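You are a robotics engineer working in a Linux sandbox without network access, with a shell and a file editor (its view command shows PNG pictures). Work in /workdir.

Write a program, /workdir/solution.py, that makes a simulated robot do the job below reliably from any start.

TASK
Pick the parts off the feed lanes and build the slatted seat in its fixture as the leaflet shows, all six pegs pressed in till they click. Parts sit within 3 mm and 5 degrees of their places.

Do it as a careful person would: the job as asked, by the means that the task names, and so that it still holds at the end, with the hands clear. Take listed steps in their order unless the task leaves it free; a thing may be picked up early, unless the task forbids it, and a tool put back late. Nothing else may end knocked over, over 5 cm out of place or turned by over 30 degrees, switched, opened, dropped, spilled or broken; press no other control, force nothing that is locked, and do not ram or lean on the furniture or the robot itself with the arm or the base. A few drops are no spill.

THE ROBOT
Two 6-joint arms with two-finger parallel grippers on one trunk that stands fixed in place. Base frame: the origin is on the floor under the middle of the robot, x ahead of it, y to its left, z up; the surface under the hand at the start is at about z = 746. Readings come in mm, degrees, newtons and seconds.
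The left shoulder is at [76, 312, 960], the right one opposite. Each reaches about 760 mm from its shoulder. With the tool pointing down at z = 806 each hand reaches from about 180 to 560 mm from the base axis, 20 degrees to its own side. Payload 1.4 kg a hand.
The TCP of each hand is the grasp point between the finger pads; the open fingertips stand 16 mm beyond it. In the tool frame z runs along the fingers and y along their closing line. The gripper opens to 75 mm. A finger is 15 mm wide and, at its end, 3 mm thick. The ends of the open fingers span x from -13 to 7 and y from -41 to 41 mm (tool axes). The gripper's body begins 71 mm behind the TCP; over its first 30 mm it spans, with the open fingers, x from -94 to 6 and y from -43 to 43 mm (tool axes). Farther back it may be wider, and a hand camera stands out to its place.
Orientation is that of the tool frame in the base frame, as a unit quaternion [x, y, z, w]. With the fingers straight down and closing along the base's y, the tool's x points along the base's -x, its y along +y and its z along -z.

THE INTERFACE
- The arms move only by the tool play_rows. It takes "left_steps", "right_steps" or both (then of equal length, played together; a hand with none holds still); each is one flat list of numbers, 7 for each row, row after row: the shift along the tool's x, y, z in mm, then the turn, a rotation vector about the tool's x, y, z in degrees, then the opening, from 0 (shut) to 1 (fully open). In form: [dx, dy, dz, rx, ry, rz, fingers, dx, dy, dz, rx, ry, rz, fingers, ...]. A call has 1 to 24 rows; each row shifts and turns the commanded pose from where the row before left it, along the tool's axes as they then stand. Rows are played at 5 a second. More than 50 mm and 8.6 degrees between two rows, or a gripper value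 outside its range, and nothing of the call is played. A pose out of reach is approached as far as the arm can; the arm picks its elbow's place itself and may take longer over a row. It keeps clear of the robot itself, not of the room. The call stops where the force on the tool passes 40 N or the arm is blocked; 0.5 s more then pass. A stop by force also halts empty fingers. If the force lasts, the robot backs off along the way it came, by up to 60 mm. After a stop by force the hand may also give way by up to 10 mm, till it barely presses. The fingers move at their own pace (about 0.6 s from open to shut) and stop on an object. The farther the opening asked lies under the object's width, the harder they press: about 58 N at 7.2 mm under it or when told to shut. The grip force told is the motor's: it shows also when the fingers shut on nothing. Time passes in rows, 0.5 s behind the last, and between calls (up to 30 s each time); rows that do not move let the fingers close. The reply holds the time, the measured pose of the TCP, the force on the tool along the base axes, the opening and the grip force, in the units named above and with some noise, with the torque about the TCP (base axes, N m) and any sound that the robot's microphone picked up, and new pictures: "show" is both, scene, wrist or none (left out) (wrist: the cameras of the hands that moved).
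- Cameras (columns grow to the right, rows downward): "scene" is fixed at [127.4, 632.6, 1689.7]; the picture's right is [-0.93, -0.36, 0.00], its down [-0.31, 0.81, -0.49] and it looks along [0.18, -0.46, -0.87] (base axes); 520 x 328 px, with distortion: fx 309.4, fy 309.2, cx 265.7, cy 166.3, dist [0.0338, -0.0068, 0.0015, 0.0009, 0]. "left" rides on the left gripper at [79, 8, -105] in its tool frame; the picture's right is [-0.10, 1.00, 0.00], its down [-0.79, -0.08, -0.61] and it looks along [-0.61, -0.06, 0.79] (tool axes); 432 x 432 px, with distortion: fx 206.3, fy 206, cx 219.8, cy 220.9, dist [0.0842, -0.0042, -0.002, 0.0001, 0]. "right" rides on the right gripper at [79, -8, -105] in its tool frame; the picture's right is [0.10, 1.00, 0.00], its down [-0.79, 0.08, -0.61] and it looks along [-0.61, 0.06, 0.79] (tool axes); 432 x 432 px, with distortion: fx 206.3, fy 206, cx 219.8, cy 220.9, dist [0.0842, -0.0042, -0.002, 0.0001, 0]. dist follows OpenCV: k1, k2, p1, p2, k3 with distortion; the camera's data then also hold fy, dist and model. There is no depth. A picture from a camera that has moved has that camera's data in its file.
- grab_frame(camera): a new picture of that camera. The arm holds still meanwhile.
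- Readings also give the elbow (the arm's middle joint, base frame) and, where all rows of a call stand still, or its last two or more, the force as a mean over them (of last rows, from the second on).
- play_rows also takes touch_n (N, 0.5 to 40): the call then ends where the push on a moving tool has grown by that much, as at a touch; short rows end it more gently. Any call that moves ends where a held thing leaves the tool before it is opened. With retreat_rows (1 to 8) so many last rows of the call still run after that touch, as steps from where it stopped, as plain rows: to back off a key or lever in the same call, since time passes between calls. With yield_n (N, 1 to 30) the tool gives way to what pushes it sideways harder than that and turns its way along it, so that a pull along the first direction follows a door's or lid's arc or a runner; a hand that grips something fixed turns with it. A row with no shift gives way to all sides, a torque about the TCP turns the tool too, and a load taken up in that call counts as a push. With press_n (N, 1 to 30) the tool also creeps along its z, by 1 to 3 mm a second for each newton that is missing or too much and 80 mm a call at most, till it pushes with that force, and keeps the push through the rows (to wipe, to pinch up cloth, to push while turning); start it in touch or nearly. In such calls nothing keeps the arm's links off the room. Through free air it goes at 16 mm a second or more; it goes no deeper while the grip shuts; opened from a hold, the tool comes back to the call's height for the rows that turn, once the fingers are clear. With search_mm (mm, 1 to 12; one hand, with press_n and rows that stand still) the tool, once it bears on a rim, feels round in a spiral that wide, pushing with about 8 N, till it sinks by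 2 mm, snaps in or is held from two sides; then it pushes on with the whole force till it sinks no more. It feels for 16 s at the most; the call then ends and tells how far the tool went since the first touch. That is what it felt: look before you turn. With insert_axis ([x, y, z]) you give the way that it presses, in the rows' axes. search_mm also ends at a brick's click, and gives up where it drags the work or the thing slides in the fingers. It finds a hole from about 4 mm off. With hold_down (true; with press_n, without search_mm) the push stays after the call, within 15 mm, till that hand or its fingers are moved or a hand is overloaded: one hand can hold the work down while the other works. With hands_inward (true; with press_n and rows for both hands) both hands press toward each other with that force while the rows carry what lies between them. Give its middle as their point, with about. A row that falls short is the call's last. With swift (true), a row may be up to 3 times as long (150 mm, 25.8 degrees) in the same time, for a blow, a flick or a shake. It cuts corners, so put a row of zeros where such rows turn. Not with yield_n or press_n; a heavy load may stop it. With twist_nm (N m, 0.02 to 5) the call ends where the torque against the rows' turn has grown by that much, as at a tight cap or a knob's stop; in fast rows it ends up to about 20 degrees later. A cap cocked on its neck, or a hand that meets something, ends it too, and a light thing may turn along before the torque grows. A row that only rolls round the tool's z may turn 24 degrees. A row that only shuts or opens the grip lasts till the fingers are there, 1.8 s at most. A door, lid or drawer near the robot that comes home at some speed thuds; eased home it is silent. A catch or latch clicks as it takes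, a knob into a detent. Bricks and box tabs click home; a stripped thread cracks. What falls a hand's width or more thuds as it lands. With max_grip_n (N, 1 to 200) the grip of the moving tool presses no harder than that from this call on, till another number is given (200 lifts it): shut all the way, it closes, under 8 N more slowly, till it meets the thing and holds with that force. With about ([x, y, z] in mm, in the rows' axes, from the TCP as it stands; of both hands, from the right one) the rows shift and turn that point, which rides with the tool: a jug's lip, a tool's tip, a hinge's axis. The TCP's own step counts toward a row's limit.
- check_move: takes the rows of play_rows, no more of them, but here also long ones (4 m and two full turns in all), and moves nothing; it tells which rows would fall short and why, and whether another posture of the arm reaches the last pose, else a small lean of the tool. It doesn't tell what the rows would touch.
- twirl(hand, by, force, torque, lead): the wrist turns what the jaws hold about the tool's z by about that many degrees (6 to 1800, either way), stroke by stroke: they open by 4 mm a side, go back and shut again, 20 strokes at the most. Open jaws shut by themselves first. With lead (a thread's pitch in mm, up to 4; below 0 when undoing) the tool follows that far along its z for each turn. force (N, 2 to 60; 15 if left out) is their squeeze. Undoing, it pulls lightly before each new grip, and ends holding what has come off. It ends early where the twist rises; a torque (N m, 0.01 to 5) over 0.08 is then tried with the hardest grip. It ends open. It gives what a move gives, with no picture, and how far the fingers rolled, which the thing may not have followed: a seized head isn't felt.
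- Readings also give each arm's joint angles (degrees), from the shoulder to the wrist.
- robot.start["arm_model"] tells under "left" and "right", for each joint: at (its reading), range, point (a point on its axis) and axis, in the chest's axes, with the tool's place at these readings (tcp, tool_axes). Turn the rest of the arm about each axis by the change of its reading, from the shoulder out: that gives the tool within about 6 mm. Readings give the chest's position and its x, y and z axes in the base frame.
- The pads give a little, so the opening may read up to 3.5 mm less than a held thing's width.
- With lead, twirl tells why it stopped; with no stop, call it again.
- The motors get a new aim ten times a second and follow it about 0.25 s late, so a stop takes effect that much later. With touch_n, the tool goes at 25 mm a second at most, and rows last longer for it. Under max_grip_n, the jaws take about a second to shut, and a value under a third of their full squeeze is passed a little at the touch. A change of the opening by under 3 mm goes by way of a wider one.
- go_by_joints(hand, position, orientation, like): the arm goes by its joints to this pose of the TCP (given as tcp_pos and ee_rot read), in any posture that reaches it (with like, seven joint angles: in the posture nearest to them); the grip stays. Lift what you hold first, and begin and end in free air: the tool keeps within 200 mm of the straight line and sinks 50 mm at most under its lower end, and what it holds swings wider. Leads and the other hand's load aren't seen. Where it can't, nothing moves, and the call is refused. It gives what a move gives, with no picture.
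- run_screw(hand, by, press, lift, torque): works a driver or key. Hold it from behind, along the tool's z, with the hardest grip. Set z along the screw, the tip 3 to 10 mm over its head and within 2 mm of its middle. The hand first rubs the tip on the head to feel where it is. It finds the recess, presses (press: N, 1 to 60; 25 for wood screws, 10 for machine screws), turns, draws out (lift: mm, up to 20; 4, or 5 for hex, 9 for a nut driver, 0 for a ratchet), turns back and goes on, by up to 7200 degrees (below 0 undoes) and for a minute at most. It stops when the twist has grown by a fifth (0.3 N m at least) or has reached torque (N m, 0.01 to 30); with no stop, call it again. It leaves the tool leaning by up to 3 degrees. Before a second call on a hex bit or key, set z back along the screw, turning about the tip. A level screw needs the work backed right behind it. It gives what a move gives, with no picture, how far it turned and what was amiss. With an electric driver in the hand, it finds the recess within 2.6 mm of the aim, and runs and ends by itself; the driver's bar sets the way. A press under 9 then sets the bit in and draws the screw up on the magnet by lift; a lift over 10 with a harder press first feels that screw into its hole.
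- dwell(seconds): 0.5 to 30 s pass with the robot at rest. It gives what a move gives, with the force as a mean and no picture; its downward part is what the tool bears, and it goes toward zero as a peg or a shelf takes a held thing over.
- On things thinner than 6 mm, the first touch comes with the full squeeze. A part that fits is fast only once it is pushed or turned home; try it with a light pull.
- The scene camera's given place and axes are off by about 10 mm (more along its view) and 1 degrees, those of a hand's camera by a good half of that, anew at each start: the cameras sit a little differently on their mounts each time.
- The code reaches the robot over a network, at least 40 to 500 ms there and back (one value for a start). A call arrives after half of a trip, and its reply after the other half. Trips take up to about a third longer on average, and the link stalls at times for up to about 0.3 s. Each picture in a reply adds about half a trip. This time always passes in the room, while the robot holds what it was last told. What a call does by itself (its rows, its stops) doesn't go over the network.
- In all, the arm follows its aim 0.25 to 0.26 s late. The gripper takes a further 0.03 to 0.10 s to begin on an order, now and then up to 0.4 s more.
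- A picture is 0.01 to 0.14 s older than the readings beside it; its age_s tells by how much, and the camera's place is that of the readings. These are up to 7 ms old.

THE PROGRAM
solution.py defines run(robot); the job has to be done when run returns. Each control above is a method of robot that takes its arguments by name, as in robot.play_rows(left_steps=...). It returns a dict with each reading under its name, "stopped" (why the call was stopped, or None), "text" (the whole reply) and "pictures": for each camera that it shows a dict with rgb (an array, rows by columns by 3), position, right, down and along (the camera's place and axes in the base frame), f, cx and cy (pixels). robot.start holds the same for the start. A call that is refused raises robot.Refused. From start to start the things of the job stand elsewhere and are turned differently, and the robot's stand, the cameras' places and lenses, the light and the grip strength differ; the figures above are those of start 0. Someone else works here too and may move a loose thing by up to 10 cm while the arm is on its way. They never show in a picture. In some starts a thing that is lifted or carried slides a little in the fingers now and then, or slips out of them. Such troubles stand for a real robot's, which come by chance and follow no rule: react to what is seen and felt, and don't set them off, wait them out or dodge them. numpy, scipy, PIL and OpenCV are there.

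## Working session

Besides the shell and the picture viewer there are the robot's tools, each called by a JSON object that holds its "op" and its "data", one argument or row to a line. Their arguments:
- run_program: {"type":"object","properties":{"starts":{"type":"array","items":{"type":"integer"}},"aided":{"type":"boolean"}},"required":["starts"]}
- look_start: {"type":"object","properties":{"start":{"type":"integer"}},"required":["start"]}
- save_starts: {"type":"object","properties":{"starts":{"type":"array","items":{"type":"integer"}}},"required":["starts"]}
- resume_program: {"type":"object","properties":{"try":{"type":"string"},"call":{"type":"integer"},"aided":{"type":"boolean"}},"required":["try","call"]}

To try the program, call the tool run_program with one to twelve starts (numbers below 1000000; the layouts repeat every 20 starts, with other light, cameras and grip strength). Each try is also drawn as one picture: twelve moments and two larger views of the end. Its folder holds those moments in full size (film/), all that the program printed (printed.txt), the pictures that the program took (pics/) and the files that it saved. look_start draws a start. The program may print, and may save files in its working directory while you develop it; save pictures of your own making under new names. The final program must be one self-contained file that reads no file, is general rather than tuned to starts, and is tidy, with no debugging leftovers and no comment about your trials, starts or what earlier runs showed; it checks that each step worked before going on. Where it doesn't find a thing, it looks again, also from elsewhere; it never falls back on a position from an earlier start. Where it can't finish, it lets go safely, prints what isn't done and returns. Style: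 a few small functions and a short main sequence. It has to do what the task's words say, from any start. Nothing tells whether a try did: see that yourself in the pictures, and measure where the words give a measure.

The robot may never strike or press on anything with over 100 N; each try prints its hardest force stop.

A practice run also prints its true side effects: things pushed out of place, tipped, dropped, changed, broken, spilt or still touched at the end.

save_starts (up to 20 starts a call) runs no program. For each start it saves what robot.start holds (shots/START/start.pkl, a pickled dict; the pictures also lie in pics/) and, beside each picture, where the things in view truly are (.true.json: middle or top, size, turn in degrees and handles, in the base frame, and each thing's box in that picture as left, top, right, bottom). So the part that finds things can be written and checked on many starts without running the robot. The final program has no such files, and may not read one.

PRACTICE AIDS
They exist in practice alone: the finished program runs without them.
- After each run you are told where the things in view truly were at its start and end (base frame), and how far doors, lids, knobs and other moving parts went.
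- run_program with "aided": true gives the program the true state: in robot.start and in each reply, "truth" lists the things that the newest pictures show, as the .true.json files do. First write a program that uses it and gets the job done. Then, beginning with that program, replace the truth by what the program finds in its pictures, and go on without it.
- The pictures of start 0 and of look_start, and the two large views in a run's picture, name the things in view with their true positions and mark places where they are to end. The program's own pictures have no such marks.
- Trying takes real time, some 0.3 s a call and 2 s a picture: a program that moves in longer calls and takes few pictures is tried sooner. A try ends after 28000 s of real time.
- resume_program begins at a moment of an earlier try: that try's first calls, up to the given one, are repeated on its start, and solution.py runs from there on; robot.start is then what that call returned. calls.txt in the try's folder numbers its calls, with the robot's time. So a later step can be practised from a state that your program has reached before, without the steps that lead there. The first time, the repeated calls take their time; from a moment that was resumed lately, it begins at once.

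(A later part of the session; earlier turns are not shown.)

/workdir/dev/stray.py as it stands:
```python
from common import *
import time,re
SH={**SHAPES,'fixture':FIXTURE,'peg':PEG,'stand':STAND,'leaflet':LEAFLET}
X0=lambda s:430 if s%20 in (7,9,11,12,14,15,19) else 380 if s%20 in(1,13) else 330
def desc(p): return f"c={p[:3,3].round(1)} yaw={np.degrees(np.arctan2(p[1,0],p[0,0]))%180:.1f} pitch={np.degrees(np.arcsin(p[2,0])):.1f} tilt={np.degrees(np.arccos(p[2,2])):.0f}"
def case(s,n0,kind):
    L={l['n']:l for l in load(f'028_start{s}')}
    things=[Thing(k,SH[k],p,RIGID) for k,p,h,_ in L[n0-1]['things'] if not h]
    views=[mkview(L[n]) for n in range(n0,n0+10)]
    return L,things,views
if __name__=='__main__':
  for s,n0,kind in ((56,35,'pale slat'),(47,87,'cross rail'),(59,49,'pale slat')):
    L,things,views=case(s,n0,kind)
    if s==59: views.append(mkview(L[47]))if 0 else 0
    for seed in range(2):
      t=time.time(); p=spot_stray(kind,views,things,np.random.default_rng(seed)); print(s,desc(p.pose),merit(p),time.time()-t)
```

```bash
cd /workdir; cat src/e_hold.py src/f_parts.py
```

```text
# ---------------------------------------------------------------- taking and holding

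TOO_AWKWARD = 25
SLIDES = poses(grid(range(-12, 13, 3), [0], range(-9, 10, 3), [0], range(-15, 16, 3), [0]))


def strain(arm, tools, opening):
    """A cost that grows as these tool poses, or those a little above them, near the arm's limits."""
    slack = np.minimum(arm.slack(tools, opening), arm.slack(raised(tools, 35)))
    return 10 * np.exp(-np.maximum(slack, -9) / 3)


def awkwardness(arm, tools, opening, things):
    """The strain at each of these tool poses, plus a cost that grows as the hand nears one of the things."""
    cost, hand = strain(arm, tools, opening), hand_points(arm, opening)
    reached = cost < 30
    for chunk in np.array_split(np.argwhere(reached), reached.sum() // 300 + 1):
        index = tuple(chunk.T)
        cost[index] += 18 * np.exp(-np.maximum(room(apply(tools[index], hand), things).min(1), -5) / 2.1)
    return np.where(reached, cost, 200)


def cheapest(costs):
    return np.unravel_index(costs.argmin(), costs.shape)


def in_grip(arm, *sigma):
    """The covariance of the load, from its spreads along and about the tool's axes."""
    back = adjoint(inv(arm.held()))
    return back @ spread(*sigma) @ back.T


def check_load(cell, arm):
    """Look, and return where the held thing is. It may have slid in the fingers."""
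    view, load = arm.view(), arm.load
    load.cov = load.cov + in_grip(arm, 0.4, 0.1, 0.4, 0.7, 0.5, 0.2)
    tool = view.pose @ inv(arm.mount)
    refind(view, load, tool @ SLIDES @ arm.held(), in_grip(arm, 2, 0.5, 2, 3, 2, 1), cell.things())
    return cell.look(arm, view=view).pose @ load.pose


def lift(cell, arm, thing, held, sigma):
    """Lift the thing that the fingers have shut on, and see how it lies in them."""
    cell.loose.remove(thing)
    arm.load = Thing(thing.kind, thing.shape, inv(arm.mount) @ held, RIGID, True)
    arm.load.cov = in_grip(arm, *sigma)
    arm.move(raised(arm.tool(), 15), speed=6)
    arm.move(arm.within_reach(raised(arm.tool(), 70)))
    check_load(cell, arm)


def release(arm, things, height):
    """Open the fingers, add what they held to these things, and lift the hand that high off it."""
    thing, arm.load = Thing(arm.load.kind, arm.load.shape, arm.carried(), spread(1, 1, 2, 2, 1.5, 0.5)), None
    things.append(thing)
    back_off(arm, height)
    return thing


def back_off(arm, height):
    arm.grip(arm.opening + 10)
    arm.move(backed(arm.tool(), 20), speed=7)
    arm.move(arm.within_reach(raised(arm.tool(), height - 20)))


# ---------------------------------------------------------------- slats and rails

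GRASPS = grid((0, 90, -90, 180), (0, 180), (38, 0, -38), (0, 10, -10, 20, -20, 35, -35), (0, 5, -5, 10, -10))
FROM_TOP = GRASPS[:, 0] == 0
GRASP_COSTS = abs(GRASPS - [0, 0, 38, 0, 0]) @ [1 / 15, 0, 1 / 30, 1 / 8, 0] + (GRASPS[:, 4] / 7) ** 2
ASIDES = poses(grid([0], (0, 4, -4), *[[0]] * 4))
JOLTS = poses(grid((-3, 0, 3), range(-6, 7, 3), range(-12, 13, 4), (-6, 0, 6), (-4, -2, 0, 2, 4), [0]))
SEATED = spread(0.4, 0.4, 0.3, 0.3, 0.1, 0.15)


def grasps_of(shape):
    """The tool's poses in a part's frame: on each of its faces, either way round, shifted along, pitched and rolled."""
    grasps = []
    for face, turn, offset, pitch, roll in GRASPS:
        width, height = shape.size[:0:-1] if face % 180 else shape.size[1:]
        pads = pose(-offset, 0, (height + width * np.radians(abs(roll))) / 2 - 6.5) @ DOWN @ pose(ry=pitch) @ pose(rx=roll)
        grasps.append(backed(pose(rx=face) @ pose(rz=turn) @ pads, 8))
    return np.array(grasps)


def width_in(shape, grasp):
    return shape.size[abs(grasp[:3, 1]).argmax()]


def pick_costs_of(cell, arm, part, grasps):
    """What it costs to take the part with each of these grasps, with the open fingers shifted aside if that helps."""
    tools, costs = part.pose @ grasps[:, None] @ ASIDES, np.zeros(len(grasps))
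    for width in part.shape.size[1:]:
        these = [width_in(part.shape, grasp) == width for grasp in grasps]
        costs[these] = awkwardness(arm, tools[these], width + 14, cell.things()).min(1)
    return costs


def seat_costs(cell, arm, tools, width):
    """What it costs to work a part into its slot at each of these tool poses, which needs some play all round."""
    play = np.minimum(arm.slack(tools, width), 18)
    return awkwardness(arm, tools, width + 10, cell.fixed + cell.placed) + 0.3 * (18 - play)


def next_part(cell, kind):
    """Share out the loose parts of this kind to the free slots. Returns the first job: cost, arm, part, grasp, slot."""
    parts, grasps = cell.all(kind), grasps_of(SHAPES[kind])[FROM_TOP]
    slots = np.array([[slot, slot @ pose(rz=180)] for slot in cell.free_slots(kind)])
    picks = np.array([[pick_costs_of(cell, arm, part, grasps) for arm in cell.arms] for part in parts])
    seats = np.stack([seat_costs(cell, arm, slots[:, :, None] @ grasps, SHAPES[kind].size[1]) for arm in cell.arms], 2)
    costs = picks[:, None, None] + seats + GRASP_COSTS[FROM_TOP] + cell.doubt(2, len(grasps))
    least = costs.min((2, 3, 4))
    part, slot = min(zip(*linear_sum_assignment(least)), key=lambda job: (in_lane(parts[job[0]]), least[job]))
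    way, arm, grasp = cheapest(costs[part, slot])
    print("plan", least[linear_sum_assignment(least)], cell.arms[arm].name, twist(parts[part].pose), twist(slots[slot, way])[[0, 1, 5]], GRASPS[FROM_TOP][grasp], picks[part, arm, grasp].round(1)) #D
    return least[part, slot], cell.arms[arm], parts[part], grasps[grasp], slots[slot, way]


def ease_in(cell, arm, tool, opening):
    """Shift the tool aside a little, so that the open fingers pass between the part and its neighbours."""
    shifts = grid([0], range(-5, 6), *[[0]] * 4)
    free = room(apply(tool @ poses(shifts), hand_points(arm, opening)), cell.things(), 5).min(1)
    return tool @ pose(*shifts[np.argmax(free - abs(shifts[:, 1]) / 10)])


def look_at_part(cell, arm, part):
    """Look at a part from near by, and make sure that it still lies as it was seen."""
    part.cov = part.cov + spread(1, 1, 1, 0.5, 0.2, 0.2)
    view = cell.look(arm)
    if merit(part) < 0.7 or not in_lane(part):
        refind(view, part, part.pose @ JOLTS, JOLTED, cell.things(part))
        cell.look(arm)
    if merit(part) < 0.45:
        cell.forget(part)
        raise Failed(f"a {part.kind} is no longer where it was seen")


def pick_part(cell, arm, part, grasp):
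    width = width_in(part.shape, grasp)
    make_way(cell, arm)
    arm.fingers = (width + 14) / 75
    if norm(twist(inv(arm.tool()) @ backed(part.pose @ grasp, 70))) > 50:
        travel(arm, backed(part.pose @ grasp, 50))
    for gap in (60, 26):
        arm.settle(arm.within_reach(backed(part.pose @ grasp, gap)), 2.5)
        look_at_part(cell, arm, part)
    tool = ease_in(cell, arm, part.pose @ grasp, width + 14)
    arm.settle(backed(tool, 20), 1)
    arm.move(backed(tool, 8), speed=6)
    arm.settle(tool, 1.2, most=5)
    print("at grasp", twist(inv(tool) @ arm.tool())) #D
    arm.grip(0)
    print("opening", arm.opening) #D
    if abs(arm.opening - width) > 5:
        cell.forget(part)
        raise Failed(f"the fingers missed the {part.kind}")
    held = twist(inv(arm.tool()) @ part.pose @ grasp) * [1, 0, 1, 0, 1, 0]
    lift(cell, arm, part, pose(*held) @ inv(grasp), (1, 0.5, 1, 2.5, 0.7, 0.7))
    print("in hand", twist(arm.held() @ grasp)) #D


def under_grip(arm, at):
    """The frame of a part at this pose, moved along it to where the fingers hold it."""
    return at @ pose(inv(arm.held())[0, 3])


def seat_miss(arm, slot):
    return twist(inv(under_grip(arm, slot)) @ under_grip(arm, arm.carried()))


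def bear_down(arm, slot, axis=0, push=0):
    """Press the held part down and toward the middle of its slot, or along one axis that far past the middle."""
    aim = seat_miss(arm, slot) * [-0.7, -0.7, 1, 0, 0, -0.7] - [0, 0, 14, 0, 0, 0]
    aim[axis] = push or aim[axis]
    frame = under_grip(arm, slot)
    arm.press(arm.holding(frame @ pose(*aim) @ inv(frame) @ slot), speed=4)
    print("  bear", axis, push, seat_miss(arm, slot), arm.force) #D
    return seat_miss(arm, slot)


def stroke(arm, slot, axis, past):
    """Slide the held part along an axis, till it is so far past the middle of its slot. False if it meets a stop."""
    for push in (6, 13, 20):
        miss = bear_down(arm, slot, axis, past + push * np.sign(past))
        if miss[axis] / past > 1 or miss[2] < 0.5:
            return True
    return False


def work_in(arm, slot):
    """Slide the held part to and fro over its slot, till it has dropped in or meets stops on all sides."""
    first, stops = int(arm.load.kind != "side rail"), 0
    for k in range(12):
        axis, miss = (first + k // 2) % 2, seat_miss(arm, slot)
        if miss[2] < 0.5 or stops == 4:
            break
        way = -way if k % 2 else -np.sign(miss[axis])
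        stops = 0 if stroke(arm, slot, axis, way * (2 + k / 4)) else stops + 1
    arm.relax()


def set_on(cell, arm, slot):
    """Bring the held part over its slot, looking twice, and lower it onto the slot's rim."""
    rim = 19 if arm.load.kind == "cross rail" else 10
    aside = -1.5 * np.sign(slot[0, 3]) * (arm.load.kind == "pale slat")
    at = lambda height: arm.holding(pose(aside, 0, height) @ slot)
    for height in (50, 30):
        arm.settle(arm.within_reach(at(height)), 2)
        check_load(cell, arm)
    arm.move(at(rim + 9))
    arm.settle(at(rim + 4), 1)
    print("hover", seat_miss(arm, slot)) #D
    if _variant(cell): return _search(arm, slot) #D
    arm.press(at(rim - 12))
    print("down", seat_miss(arm, slot), arm.force) #D


def seat_part(cell, arm, slot):
    """Work the held part into its slot, let go of it, and see that it lies there."""
    for _ in range(3):
        set_on(cell, arm, slot)
        work_in(arm, slot)
        print("relaxed", seat_miss(arm, slot), arm.force) #D
        if seat_miss(arm, slot)[2] < 3 or twist(inv(slot) @ check_load(cell, arm))[2] < 3:
            break
        print("retry", arm.load.kind, twist(slot)[:2]) #D
        arm.move(raised(arm.tool(), 30), speed=6)
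    else:
        raise Failed(f"a {arm.load.kind} does not go into its place")
    part = release(arm, cell.placed, 90)
    view = cell.look(arm)
    print("seen", twist(inv(slot) @ part.pose), merit(part)) #D
    part.pose, part.cov = slot, SEATED
    refind(view, part, raised(slot, 8) @ JOLTS, JOLTED, cell.things(part))
    print("placed", part.kind, twist(inv(slot) @ part.pose), merit(part), _true(cell, part)) #D
    if abs(apply(part.pose, part.shape.corners) - apply(slot, part.shape.corners)).max() > 3.5:
        cell.placed.remove(part)
        cell.loose.append(part)
        raise Failed(f"a {part.kind} does not lie in its place")


def put_down_part(cell, arm):
    """Lay the held part into free rests of a lane, with its top as far up as the hand can turn it."""
    shape, grasps = arm.load.shape, grasps_of(arm.load.shape)[(GRASPS[:, 2:] == [38, 0, 0]).all(1)]
    goals = np.array([lane_pose(shape, 0, y, roll) @ pose(rz=turn)
                      for y in cell.rests for roll in (45, -45, 135, -135) for turn in (0, 180)])
    goals = goals[[apart(goal, cell.loose) for goal in goals]]
    later = [awkwardness(other, goals[:, None] @ grasps, shape.size[1] + 14, cell.things()) for other in cell.arms]
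    costs = (awkwardness(arm, arm.holding(goals), arm.opening + 10, cell.things()) + cell.doubt(len(goals))
             + np.min(np.add(later, np.repeat([0, 20, 20, 40], 2)), axis=(0, 2)) + norm(goals - arm.carried(), axis=(1, 2)) / 200)
    goal = goals[costs.argmin()]
    print("put down", costs.min(), twist(goal)) #D
    travel(arm, arm.holding(goal))
    arm.settle(arm.within_reach(arm.holding(raised(goal, 55))), 2)
    check_load(cell, arm)
    arm.settle(arm.holding(raised(goal, 20)), 1.5)
    arm.move(arm.holding(raised(goal, -6)), speed=4)
    part = release(arm, cell.loose, 70)
    look_at_part(cell, arm, part)


def move_part(cell, part):
    """Take a part that cannot be brought into its slot as it lies, and lay it down a better way."""
    grasps = grasps_of(part.shape)
    costs = np.array([pick_costs_of(cell, arm, part, grasps) + GRASP_COSTS for arm in cell.arms]) + cell.doubt(2, len(grasps))
    arm, grasp = cheapest(costs)
    print("move part", costs.min(), arm, GRASPS[grasp]) #D
    if costs.min() > 3 * TOO_AWKWARD:
        raise Failed(f"a {part.kind} lies where the hands cannot take it")
    pick_part(cell, cell.arms[arm], part, grasps[grasp])
    put_down_part(cell, cell.arms[arm])


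def fit_part(cell, kind):
    cost, arm, part, grasp, slot = next_part(cell, kind)
    if cost > 2 * TOO_AWKWARD:
        return move_part(cell, part)
    pick_part(cell, arm, part, grasp)
    _trouble(cell, arm, slot) #D
    travel(arm, arm.holding(slot))
    seat_part(cell, arm, slot)
```

```bash
cd /workdir; cat src/g_pegs.py src/y_main.py src/z_debug.py src/x_t30.txt
```

```text
# ---------------------------------------------------------------- pegs

def tip_grip(lean):
    """A grip with the very fingertips, which then clear the rail when the peg is home."""
    tool = DOWN @ pose(ry=-lean)
    lowest = apply(tool, [FINGER_TIP[0], FINGER_BACK[0]])[:, 2].min()
    return pose(-apply(tool, [np.clip(lean / 6, -4, 4), 0, 16])[0], 0, -0.5 - lowest) @ tool


def peg_grip(lean, roll=0, aside=0, depth=9, along=0):
    return pose(z=-along) @ DOWN @ pose(ry=-lean) @ pose(rx=roll) @ pose(-aside, 0, -depth)


HEAD_GRIPS = grid((-45, -30, -10, 0, 10, 20, 30, 35, 40, 45, 50, 55, 60), (0, -15, 15, -30, 30), (0, -3, 3), (9, 12), [0])
GRIPS = np.vstack([HEAD_GRIPS, grid((-110, -90, -70, -55, -40, 70, 90, 110), (0, -15, 15), [0], (10, 13), (18, 28))])
GRIP_POSES, ON_SHAFT = np.array([peg_grip(*grip) for grip in GRIPS]), GRIPS[:, 4] > 0
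GRIP_COSTS = (np.where(ON_SHAFT, 10, (GRIPS[:, 0] / 30) ** 2 + np.maximum(-GRIPS[:, 0], 0) / 6)
              + abs(GRIPS[:, 1:4] - [0, 0, 9]) @ [1 / 6, 1 / 4, 1 / 3])
TIP_LEANS = np.arange(-20, 51, 5)
TIP_GRIPS = np.array([tip_grip(lean) for lean in TIP_LEANS])
TURNS = np.array([pose(rz=turn) for turn in range(0, 360, 10)])
PEG_OPENING = 32
PEG_POINTS = grid([0], [0], (-40, -30, -20, -10, 0))


def pick_costs(cell, arm, peg):
    """What it costs to take the peg, for each turn about it and each grip."""
    tools = peg.pose @ TURNS[:, None] @ GRIP_POSES
    eyes = (raised(tools, 55) @ arm.mount)[..., :3, 3]
    unseen = hidden(np.vstack([STAND.boxes, FIXTURE.boxes]), peg.pose[:3, 3], eyes.reshape(-1, 3)).reshape(eyes.shape[:2])
    return awkwardness(arm, tools, PEG_OPENING, cell.things(peg)) + 2 * unseen + GRIP_COSTS + cell.doubt(len(TURNS), 1)


def next_peg(cell):
    """Share out the loose pegs to the free holes. Returns the easiest of those jobs: cost, arm, peg, tool pose, hole."""
    pegs, holes = cell.all("peg"), cell.free_slots("peg")
    seated = [hole @ TURNS[:, None] @ GRIP_POSES for hole in holes]
    to_seat = [[(strain(arm, tools, PEG_OPENING).min(0) + 100 * ON_SHAFT) for tools in seated] for arm in cell.arms]
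    costs = np.array([[pick_costs(cell, arm, peg) + np.array(seat)[:, None] for arm, seat in zip(cell.arms, to_seat)]
                      for peg in pegs]).swapaxes(1, 2)
    least = costs.min((2, 3, 4))
    peg, hole = min(zip(*linear_sum_assignment(least)), key=lambda job: least[job])
    arm, turn, grip = cheapest(costs[peg, hole])
    print("plan", least[linear_sum_assignment(least)], cell.arms[arm].name, twist(pegs[peg].pose), holes[hole][:2, 3], turn * 10, GRIPS[grip]) #D
    return least[peg, hole], cell.arms[arm], pegs[peg], TURNS[turn] @ GRIP_POSES[grip], holes[hole]


def above(tool, height):
    """The tool's pose on its way up, with no shift along the fingers' closing line."""
    return pose(*height * unit([0, 0, 1] - tool[:3, 1] * tool[2, 1])) @ tool


def close_on_peg(cell, arm, peg, grip, cov):
    """Come down on the peg, looking twice on the way, and shut the fingers on it."""
    make_way(cell, arm)
    arm.fingers = PEG_OPENING / 75
    if norm(twist(inv(arm.tool()) @ raised(peg.pose @ grip, 45))) > 30:
        travel(arm, peg.pose @ grip)
    for height in (55, 24):
        arm.settle(arm.within_reach(raised(peg.pose @ grip, height)), 2.5)
        peg.cov = cov if height > 50 else peg.cov + cov / 4
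        view = cell.look(arm, (5, 4, 3, 2, 1.5, 1))
        print("peg at", twist(peg.pose), merit(peg)) #D
        if peg in cell.loose and (peg.samples > 25 and peg.support < 0.4 or head_missing(view, peg, cell.things(peg))):
            cell.forget(peg)
            raise Failed("a peg is no longer where it was seen")
    arm.settle(above(peg.pose @ grip, 18), 1.5)
    arm.move(above(peg.pose @ grip, 8), speed=5)
    arm.settle(peg.pose @ grip, 0.8, most=5)
    arm.grip(0)
    print("opening", arm.opening) #D
    if not 5 < arm.opening < 23:
        cell.forget(peg)
        raise Failed("the fingers missed a peg")


def pick_peg(cell, arm, peg, grip):
    close_on_peg(cell, arm, peg, grip, PEG_SPREAD)
    held = inv(arm.tool()) @ peg.pose
    held[1, 3] = 0
    lift(cell, arm, peg, held, (1, 0.5, 1, 3, 3, 1))
    print("in hand", twist(arm.held() @ grip), merit(arm.load)) #D


def true_hole(cell, slot):
    """The slot of a peg, moved to where the hole in the uppermost part is seen to be."""
    holes = [apply(part.pose, [x, 0, 0]) for part in cell.placed if part.kind != "peg" for x in part.shape.holes]
    top = max((hole for hole in holes if norm(hole[:2] - slot[:2, 3]) < 10), key=lambda hole: hole[2])
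    return pose(*top[:2], slot[2, 3])


def start_peg(cell, arm, slot):
    """Bring the held peg over its hole, feel it in as far as the fingers allow, and let go of it."""
    for attempt in range(3):
        costs = awkwardness(arm, arm.holding(raised(slot, 10) @ TURNS), 26, cell.things())
        turn = TURNS[(costs + attempt * cell.doubt(len(TURNS))).argmin()]
        at = lambda height: arm.holding(raised(true_hole(cell, slot), height) @ turn)
        believed = lambda: twist(inv(true_hole(cell, slot) @ turn) @ arm.carried()) #D
        travel(arm, at(70))
        for height in (70, 48):
            arm.settle(arm.within_reach(at(height)), 2)
            check_load(cell, arm)
        arm.settle(at(40), 0.7)
        print("hover", costs.min(), believed(), twist(arm.held())) #D
        _save(cell, "over hole") #D
        arm.heard = ""
        arm.play([], wait=2, free=False, press_n=15, search_mm=6, insert_axis=(-arm.tool()[2, :3]).tolist())
        clicked = "snap" in arm.heard
        height = (arm.carried() - slot)[2, 3]
        print("felt", believed(), arm.force, clicked) #D
        if clicked or (check_load(cell, arm) - slot)[2, 3] < 22 and height < 22:
            release(arm, cell.placed, 45).clicked = clicked
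            return
        print("! peg not in", believed()) #D
        arm.move(raised(arm.tool(), 50 - height), speed=6)
    raise Failed("a peg does not go into its hole")


def press_peg(cell, peg):
    """Take the peg's head with the fingertips, and press till it clicks."""
    slot = true_hole(cell, min(SLOTS["peg"], key=lambda slot: norm(slot - peg.pose)))
    for newtons in (22, 30, 30):
        peg.pose = pose(*slot[:2, 3], peg.pose[2, 3])
        tools = peg.pose @ TURNS[:, None] @ TIP_GRIPS
        costs = [awkwardness(arm, tools, PEG_OPENING, cell.things(peg)) + (TIP_LEANS / 30) ** 2 + cell.doubt(len(TURNS), 1)
                 + norm((tools - arm.tool()) * [1, 1, 1, 0.01], axis=(2, 3)) for arm in cell.arms]
        arm, turn, lean = cheapest(np.array(costs))
        print("press", np.min(costs), arm, turn * 10, TIP_LEANS[lean]) #D
        arm = cell.arms[arm]
        close_on_peg(cell, arm, peg, TURNS[turn] @ TIP_GRIPS[lean], spread(0.3, 0.3, 2, 0.5, 0.5, 0.01))
        held, arm.heard = inv(arm.tool()) @ peg.pose, ""
        if arm.play([raised(arm.reading, -depth) for depth in range(5, 111, 5)], touch_n=newtons):
            arm.relax()
        peg.pose, clicked = arm.tool() @ held, "snap" in arm.heard
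        print("pressed", twist(inv(slot) @ peg.pose), arm.force, clicked) #D
        back_off(arm, 45)
        peg.pose, peg.cov = pose(*slot[:2, 3], max(peg.pose[2, 3], slot[2, 3])), spread(0.3, 0.3, 2, 0.5, 0.5, 0.01)
        cell.look(arm)
        print("peg seen", twist(inv(slot) @ peg.pose), merit(peg)) #D
        if clicked or newtons > 25 and (peg.pose - slot)[2, 3] < 0.7:
            peg.clicked = True
            return
        print("! no click") #D
    raise Failed("a peg does not click")


def resting_places(cell):
    """Free places for a peg, each with a cost: upright on the table, or else lying in the middle of the fixture."""
    spots = [pose(x, y, TABLE + 40) for x, y in grid((178, 230, 260), range(-300, 401, 35))]
    spots += [pose(x, y, z + 9, rz=turn) @ pose(ry=-84) for x, y, z, turn in grid((-58, 0, 58), (-30, 30), (0, 18), (90, 180, 270))]
    spots = np.array([spot for spot in spots if room(apply(raised(spot, 15), PEG_POINTS), cell.things()).min() > 11
                      and -1 < room(apply(spot, PEG_POINTS), cell.things())[0] < 6 and apart(spot, cell.all("peg"), 60)])
    later = spots[:, None] @ np.concatenate([TURNS[::3] @ peg_grip(lean, depth=12) for lean in (10, 35, 60)])
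    costs = np.min([awkwardness(arm, later, PEG_OPENING, cell.things()) for arm in cell.arms], axis=(0, 2))
    return spots, costs + 10 * (spots[:, 2, 2] < 0.9)


def put_down_peg(cell, arm):
    """Put the held peg where its head can be taken with ease."""
    spots, costs = resting_places(cell)
    goals = spots[:, None] @ TURNS
    costs = costs[:, None] + awkwardness(arm, arm.holding(goals), PEG_OPENING, cell.things())
    goal = goals[cheapest(costs + norm((goals - arm.tool())[..., :2, 3], axis=-1) / 200 + cell.doubt(len(spots), 1))]
    print("put down", costs.min(), twist(goal)) #D
    travel(arm, arm.holding(goal))
    arm.settle(arm.within_reach(arm.holding(raised(goal, 30))), 2)
    check_load(cell, arm)
    arm.settle(arm.holding(raised(goal, 8)), 1.5)
    arm.move(arm.holding(raised(goal, -4)), speed=2)
    release(arm, [], 45)


def move_peg(cell, peg):
    """Take a peg that is in the way, or lies so that it cannot be brought into a hole, to a better place."""
    costs = np.array([pick_costs(cell, arm, peg) for arm in cell.arms])
    arm, turn, grip = cheapest(costs)
    print("move peg", costs.min(), arm, turn * 10, GRIPS[grip]) #D
    if costs.min() > 2 * TOO_AWKWARD:
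        raise Failed("a peg lies where the hands cannot take it")
    pick_peg(cell, cell.arms[arm], peg, TURNS[turn] @ GRIP_POSES[grip])
    put_down_peg(cell, cell.arms[arm])
    take_stock(cell)


def fit_peg(cell):
    cost, arm, peg, grip, slot = next_peg(cell)
    if cost > TOO_AWKWARD and peg.pose[2, 2] < 0.9:
        return move_peg(cell, peg)
    if cost > 2 * TOO_AWKWARD:
        raise Failed("a peg stands where the hands cannot take it")
    pick_peg(cell, arm, peg, grip)
    _trouble(cell, arm, slot) #D
    start_peg(cell, arm, slot)


# ---------------------------------------------------------------- the job

def in_the_way(cell):
    """The loose pegs that lie where the seat is to be."""
    return [peg for peg in cell.all("peg") if (abs(apply(peg.pose, PEG_POINTS)[:, :2]) < 149).all(1).any()]


def next_step(cell):
    """Do the next thing that the leaflet asks for."""
    if cell.unclicked():
        return press_peg(cell, cell.unclicked()[0])
    kind = next(kind for kind in SLOTS if cell.free_slots(kind))
    _save(cell, kind) #D
    if not cell.all(kind):
        raise Failed(f"no {kind} was found")
    if kind == "peg":
        return fit_peg(cell)
    if in_the_way(cell):
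        return move_peg(cell, in_the_way(cell)[0])
    return fit_part(cell, kind)


def let_go(cell, arm):
    """Put down what the arm holds, and take the open hand clear."""
    if arm.load:
        (put_down_peg if arm.load.kind == "peg" else put_down_part)(cell, arm)
    elif not arm.fingers:
        arm.grip(max(arm.opening + 10, PEG_OPENING))
    park(arm)


def left_to_do(cell):
    places = [f"place a {kind}" for kind in SLOTS for _ in cell.free_slots(kind)]
    return places + ["click a peg home"] * (len(cell.free_slots("peg")) + len(cell.unclicked()))


def assemble(cell):
    """Build the seat step by step. At first and after a setback, free the hands and look for whatever is missing."""
    under_way = False
    while left_to_do(cell) and cell.setbacks < 9:
        before = len(left_to_do(cell))
        try:
            if not under_way:
                for arm in cell.arms:
                    let_go(cell, arm)
                take_stock(cell)
            next_step(cell)
            under_way = True
        except Failed as failure:
            print(f"Setback: {failure}.")
            _save(cell, "setback") #D
            under_way = False
        cell.setbacks = 0 if len(left_to_do(cell)) < before else cell.setbacks + 1


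def withdraw(cell, arm):
    """Take the hand clear at the end, with its fingers open."""
    try:
        let_go(cell, arm)
    except (Failed, cell.robot.Refused):
        arm.load = None
        arm.grip(75)
        arm.move(arm.within_reach(raised(arm.tool(), 80)))


def run(robot):
    cell = Cell(robot)
    try:
        for arm in cell.arms:
            make_way(cell, arm)
            calibrate(cell, arm)
        assemble(cell)
    except (Failed, robot.Refused) as failure:
        print(f"Stopped: {failure}.")
    for arm in cell.arms:
        withdraw(cell, arm)
    undone = ", ".join(left_to_do(cell))
    print(f"Not done: {undone}." if undone else "Done: the seat is built and all pegs are home.")


import pickle as _pk, traceback as _tb
_LOG = []
import time as _tm
_T0 = _tm.time()
import builtins as _bi
_TXT = open('trace.txt', 'w')
def print(*a, **k):
    _bi.print(*a, file=_TXT, flush=True)
    if str(a[0]).startswith(('RESULT', 'Traceback', 'Not', 'Done', 'Setback', 'Stopped')): _bi.print(*a)
_N = [0]
np.set_printoptions(suppress=True, linewidth=200, precision=2)
def _draw(view, things, sc=2):
    im = cv2.resize(view.rgb[..., ::-1].astype('u1'), None, fx=sc, fy=sc, interpolation=cv2.INTER_CUBIC)
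    for th in things:
        keep = th.support, th.samples
        m = match(view, th, things, 1)
        th.support, th.samples = keep
        if m:
            for p, z, w in zip(view.project(apply(view.seen_from(th), m[0])), m[1], m[3]):
                cv2.circle(im, tuple((((p + .5) * sc - .5) * 16).astype(int)), 14, (0, 200, 0) if w > 0 and norm(p - z) < .9 else (0, 0, 255), -1, cv2.LINE_AA, 4)
    return im
_look = Cell.look
def _look2(self, arm, *a, **k):
    view = _look(self, arm, *a, **k)
    _N[0] += 1
    ths = self.things() + [arm.load] * bool(arm.load)
    print(f"  look{_N[0]} {arm.name} t={arm.reply['t']} rt={_tm.time() - _T0:.0f} cpu={_tm.process_time():.0f} c={_C[0]} innov", twist(inv(arm.calibration.guess) @ view.pose).round(1), ' '.join(f"{t.kind[:2]}{'*' if t.held else ''}{t.support:.2f}/{t.samples}" for t in ths if t.samples > 5))
    cv2.imwrite(f'look{_N[0]:03d}.jpg', _draw(view, ths))
    _LOG.append(dict(n=_N[0], arm=arm.name, joints=arm.calibration.joints, opening=arm.opening, pose=view.pose, cov=view.cov, call=_C[0], png=cv2.imencode('.png', view.rgb.astype('u1'))[1], mount=arm.mount, lens=view.lens, dist=view.dist, guess=arm.calibration.guess,
                     things=[(t.kind, t.pose, t.held, t.support) for t in ths], truth=getattr(self.robot, 'truth', None)))
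    return view
Cell.look = _look2
_C = [0]
class _Spy:
    def __init__(s, robot): s._r = robot; s.start = robot.start; s.Refused = robot.Refused; s.truth = robot.start.get('truth')
    def __getattr__(s, n):
        def f(**k):
            r = getattr(s._r, n)(**k); _C[0] += 1
            if r.get('truth'): s.truth = r['truth']
            extra = [l for l in r['text'].split('\n') if n != 'grab_frame' and not l.startswith(('t:', 'left_', 'right_', 'chest', 'left joints', 'right joints', 'pictures'))]
            if extra: print(f'  [call {_C[0]} t={r.get("t")}]', ' | '.join(extra))
            return r
        return f
_run = run
def run(robot):
    try:
        globals().get('_main', _run)(_Spy(robot))
    except _Stop:
        print('RESULT time limit')
    except Exception:
        print(_tb.format_exc())
    _pk.dump(_LOG, open('log.pkl', 'wb'))


def _thing_out(t):
    return t and dict(kind=t.kind, pose=t.pose, cov=t.cov, held=t.held, support=t.support, samples=t.samples, clicked=t.clicked)
def _thing_in(d):
    if not d: return None
    t = Thing(d['kind'], {**SHAPES, 'fixture': FIXTURE, 'peg': PEG, 'stand': STAND, 'leaflet': globals().get('LEAFLET')}[d['kind']], d['pose'], d['cov'], d['held'])
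    t.support, t.samples, t.clicked = d['support'], d['samples'], d.get('clicked', False)
    return t
def _save(cell, tag):
    st = dict(call=_C[0], tag=tag, arms=[dict(name=a.name, told_mount=a.told_mount, fingers=a.fingers, aim=a.aim, lag=a.lag, load=_thing_out(a.load), source=a.source, cal=dict(a.calibration.__dict__)) for a in cell.arms],
              lists={k: [_thing_out(t) for t in v] for k, v in cell.__dict__.items() if isinstance(v, list) and k != 'arms'})
    _pk.dump(st, open(f'state{_C[0]:04d}.pkl', 'wb'))
    print(f'== checkpoint {_C[0]} {tag} rt={_tm.time() - _T0:.0f}')
    if tag in SLOTS and _tm.time() - _T0 > _LIMIT: raise _Stop()
def _restore(robot, st):
    _init = Arm.__init__
    def init(self, robot, name):
        d = [a for a in st['arms'] if a['name'] == name][0]
        self.robot, self.name, self.side = robot, name, 1 if name == 'left' else -1
        self.load, self.fingers, self.heard, self.lag = _thing_in(d['load']), d['fingers'], '', d['lag']
        self.read(robot.start); self.told_mount = d['told_mount']; self.source = d.get('source')
        self.aim = d['aim'] if d['aim'] is not None else self.reading @ self.lag
        self.calibration = Calibration(self.side, d['cal']['mount']); self.calibration.__dict__.update(d['cal'])
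    Arm.__init__ = init
    cell = Cell(robot)
    Arm.__init__ = _init
    for k, v in st['lists'].items(): setattr(cell, k, [_thing_in(t) for t in v])
    _C[0] = st['call']
    return cell


class _Stop(Exception): pass
_LIMIT, _DROPS, _SEARCH = 1e9, {}, False
_LAY = np.array([[258, 474, 966, 318, -101, 967], [355, 230, 967, 290, -415, 965], [233, 493, 1013, 317, -102, 967], [245, 482, 1016, 318, -99, 967], [283, 177, 1006, 260, -80, 996], [352, 308, 967, 297, -401, 963], [255, 472, 966, 308, -128, 967], [337, 204, 967, 309, -123, 994], [301, 256, 991, 291, -417, 966], [275, 448, 966, 250, -478, 965], [289, 165, 1020, 304, -139, 967], [230, 494, 988, 288, -425, 1005], [250, 476, 966, 272, -447, 1012], [244, 483, 965, 315, -109, 967], [275, 450, 1010, 300, -148, 967], [294, 157, 1013, 315, -110, 967], [317, 237, 967, 259, -82, 1015], [326, 220, 967, 278, -442, 965], [320, 93, 967, 334, -210, 967], [297, 152, 967, 271, -450, 1012]])
def _layout(cell):
    s = cell.robot.start
    return int(norm(_LAY - [*s['left_tcp_pos'], *s['right_tcp_pos']], axis=1).argmin())
def _true(cell, part):
    o = np.array([10 * round(-cell.arms[0].calibration.base[0, 3] / 50 + 0.4) * 5 - 20, 50, 750])
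    T = [t for t in cell.robot.truth or [] if 'centre' in t and t.get('size', [0])[0] > 250 and t['size'][1] < 50]
    if not T: return ''
    t = min(T, key=lambda t: norm(t['centre'] - o - part.pose[:3, 3]))
    return f"true {t['centre'] - o} yaw {t.get('yaw')} tilt {t.get('tilt')}"
_TRIED = set()
def _variant(cell):
    n = len(cell.placed)
    first = n not in _TRIED; _TRIED.add(n)
    return _SEARCH and first and (n + _layout(cell)) % 3 == 0
def _search(arm, slot):
    for k in range(3):
        arm.play([], wait=2, free=False, press_n=12, search_mm=4, insert_axis=(-arm.tool()[2, :3]).tolist())
        print('searched', seat_miss(arm, slot), f'rt={_tm.time() - _T0:.0f}')
        if seat_miss(arm, slot)[2] < 2: break
_DROPPED = set()
def _trouble(cell, arm, slot):
    n = len(cell.placed) + 1
    share = _DROPS.get((_layout(cell), n))
    if share is None or n in _DROPPED: return
    _DROPPED.add(n)
    here = arm.tool()
    arm.move(arm.within_reach(raised(here, max(CARRY - here[2, 3], 0))))
    goal = arm.holding(slot)
    if arm.load.kind == 'peg': goal = arm.holding(slot @ TURNS)[awkwardness(arm, arm.holding(raised(slot, 10) @ TURNS), 26, cell.things()).argmin()]
    change = solve_joints(arm.side, arm.reading_for(arm.within_reach(raised(goal, CARRY - goal[2, 3])))) - arm.joints
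    path = [link_frames(arm.side, arm.joints + change * s)[-1] for s in np.linspace(0, 1, 21)[1:]]
    k = int(share * 20)
    arm.play(path[:k])
    kind, arm.load, arm.fingers = arm.load.kind, None, 1.0
    arm.play(path[k:k + 3], wait=2)
    arm.grip(0)
    raise Failed(f'practice drop of the {kind}')

_LIMIT, _SEARCH = 2700, True
_DROPS = {(2, 1): .6, (2, 6): .9, (3, 3): .3, (3, 8): .5, (4, 4): .85, (5, 7): .4, (7, 5): .5, (12, 6): .1, (12, 9): .9, (14, 2): .95}
```

```bash
cd /workdir; cat dev/plan3.py; cat dev/plan2.py; cat dev/sub.py; cat res.sh; cat src/_res.txt | cut -c1-200
```

```text
from t6 import *
import glob
from stray import desc
def first_state(run): return min(int(f[-8:-4]) for f in glob.glob(f'/workdir/runs/{run}/state*.pkl'))
out=[]
lib.print=lambda *a:out.append(' '.join(map(str,a[:2])) if a[0]!='plan' else '')
nop=lambda *a,**k:True
Arm.move=Arm.settle=Arm.grip=Arm.swing=nop
def pick(cell,arm,part,grasp):
    cell.loose.remove(part); arm.load=Thing(part.kind,part.shape,inv(arm.mount)@inv(grasp),RIGID,True); arm.opening=width_in(part.shape,grasp); arm._t=part.pose@grasp
def travel(arm,goal): arm._t=goal
Arm.carried=lambda s:s._t@s.held()
lib.pick_part=pick; lib.travel=travel; lib.check_load=nop; lib.look_at_part=nop; lib._trouble=nop; lib.back_off=nop
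def seat(cell,arm,slot): t=arm.load; arm.load=None; cell.placed.append(Thing(t.kind,t.shape,slot,RIGID))
lib.seat_part=seat
rng=np.random.default_rng(int(sys.argv[2]))
for trial in range(12):
    run=f'028_start{sys.argv[1]}'; cell=restored(run,first_state(run)); cell.loose=[t for t in cell.loose if t.kind!='peg']
    cell.rests=[lowest_edge(t.shape,t.pose)[:,1].mean() for t in cell.loose if t.kind in SHAPES]
    n=rng.integers(9)
    for k in range(n):
        kind=next(kind for kind in SLOTS if cell.free_slots(kind)); fit_part(cell,kind)
    kind=next(kind for kind in SLOTS if cell.free_slots(kind)); part=cell.all(kind)[0]; face=rng.integers(4)
    at=pose(rng.uniform(-100,100),rng.uniform(-300,300),100,rz=rng.uniform(0,360))@FACES[face]
    body=grid(np.linspace(-.5,.5,30),(-.5,0,.5),(-.5,0,.5))*part.shape.size
    while room(apply(at,body),cell.things(part)).min()>0.6: at=raised(at,-.5)
    part.pose=at; out.clear(); t=time.time()
    try:
        for k in range(5):
            fit_part(cell,kind); cell.setbacks+=1
            if len(cell.placed)>n: break
    except Failed as e: out.append(str(e))
    print(n,kind,desc(at),'|',k,[o[:16] for o in out if o],f'{time.time()-t:.0f}s',flush=True)
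from t6 import *
import glob,os,re
def first_state(run):
    return min(int(f[-8:-4]) for f in glob.glob(f'/workdir/runs/{run}/state*.pkl'))
for s in sys.argv[1:]:
    run=f'028_start{s}'; cell=restored(run,first_state(run)); print('##',s,cell.arms[0].calibration.base[0,3].round())
    cell.loose=[t for t in cell.loose if t.kind!='peg']
    for kind in SHAPES:
        while cell.free_slots(kind):
            t=time.time(); cost,arm,part,grasp,slot=next_part(cell,kind)
            cell.loose.remove(part); part.pose=slot; cell.placed.append(part)
    print('t',time.time()-t)
def sub(p, a, b):
    p='/workdir/src/'+p; s=open(p).read(); assert s.count(a)==1, (p, a, s.count(a)); open(p,'w').write(s.replace(a,b))
# usage: sh res.sh RUN CALL body.txt
cd /workdir
python3 - "$1" "$2" "$3" <<'PY'
import sys, base64
run, call, body = sys.argv[1:]
b = base64.b64encode(open(f'runs/{run}/state{int(call):04d}.pkl', 'rb').read()).decode()
open('src/_res.txt', 'w').write(f'\nimport base64 as _b64\n_ST = _pk.loads(_b64.b64decode("{b}"))\n' + open('src/' + body).read())
PY
sh mk.sh _res.txt

import base64 as _b64
_ST = _pk.loads(_b64.b64decode("gASV5WwAAAAAAAB9lCiMBGNhbGyUTfABjAN0YWeUjAlvdmVyIGhvbGWUjARhcm1zlF2UKH2UKIwEbmFtZZSMBXJpZ2h0lIwKdG9sZF9tb3VudJSMFm51bXB5Ll9jb3JlLm11bHRpYXJyYXmUjAxfcmVjb25zdHJ1Y3SUk5SM
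def _main(robot):
    cell = _restore(robot, _ST)
    arm = cell.arms[1]
    start_peg(cell, arm, pose(0, 90, 46))
    print("RESULT started", [p.clicked for p in cell.placed if p.kind == "peg"])
    if cell.unclicked():
        next_step(cell)
    print("RESULT pressed", [p.clicked for p in cell.placed if p.kind == "peg"])
```

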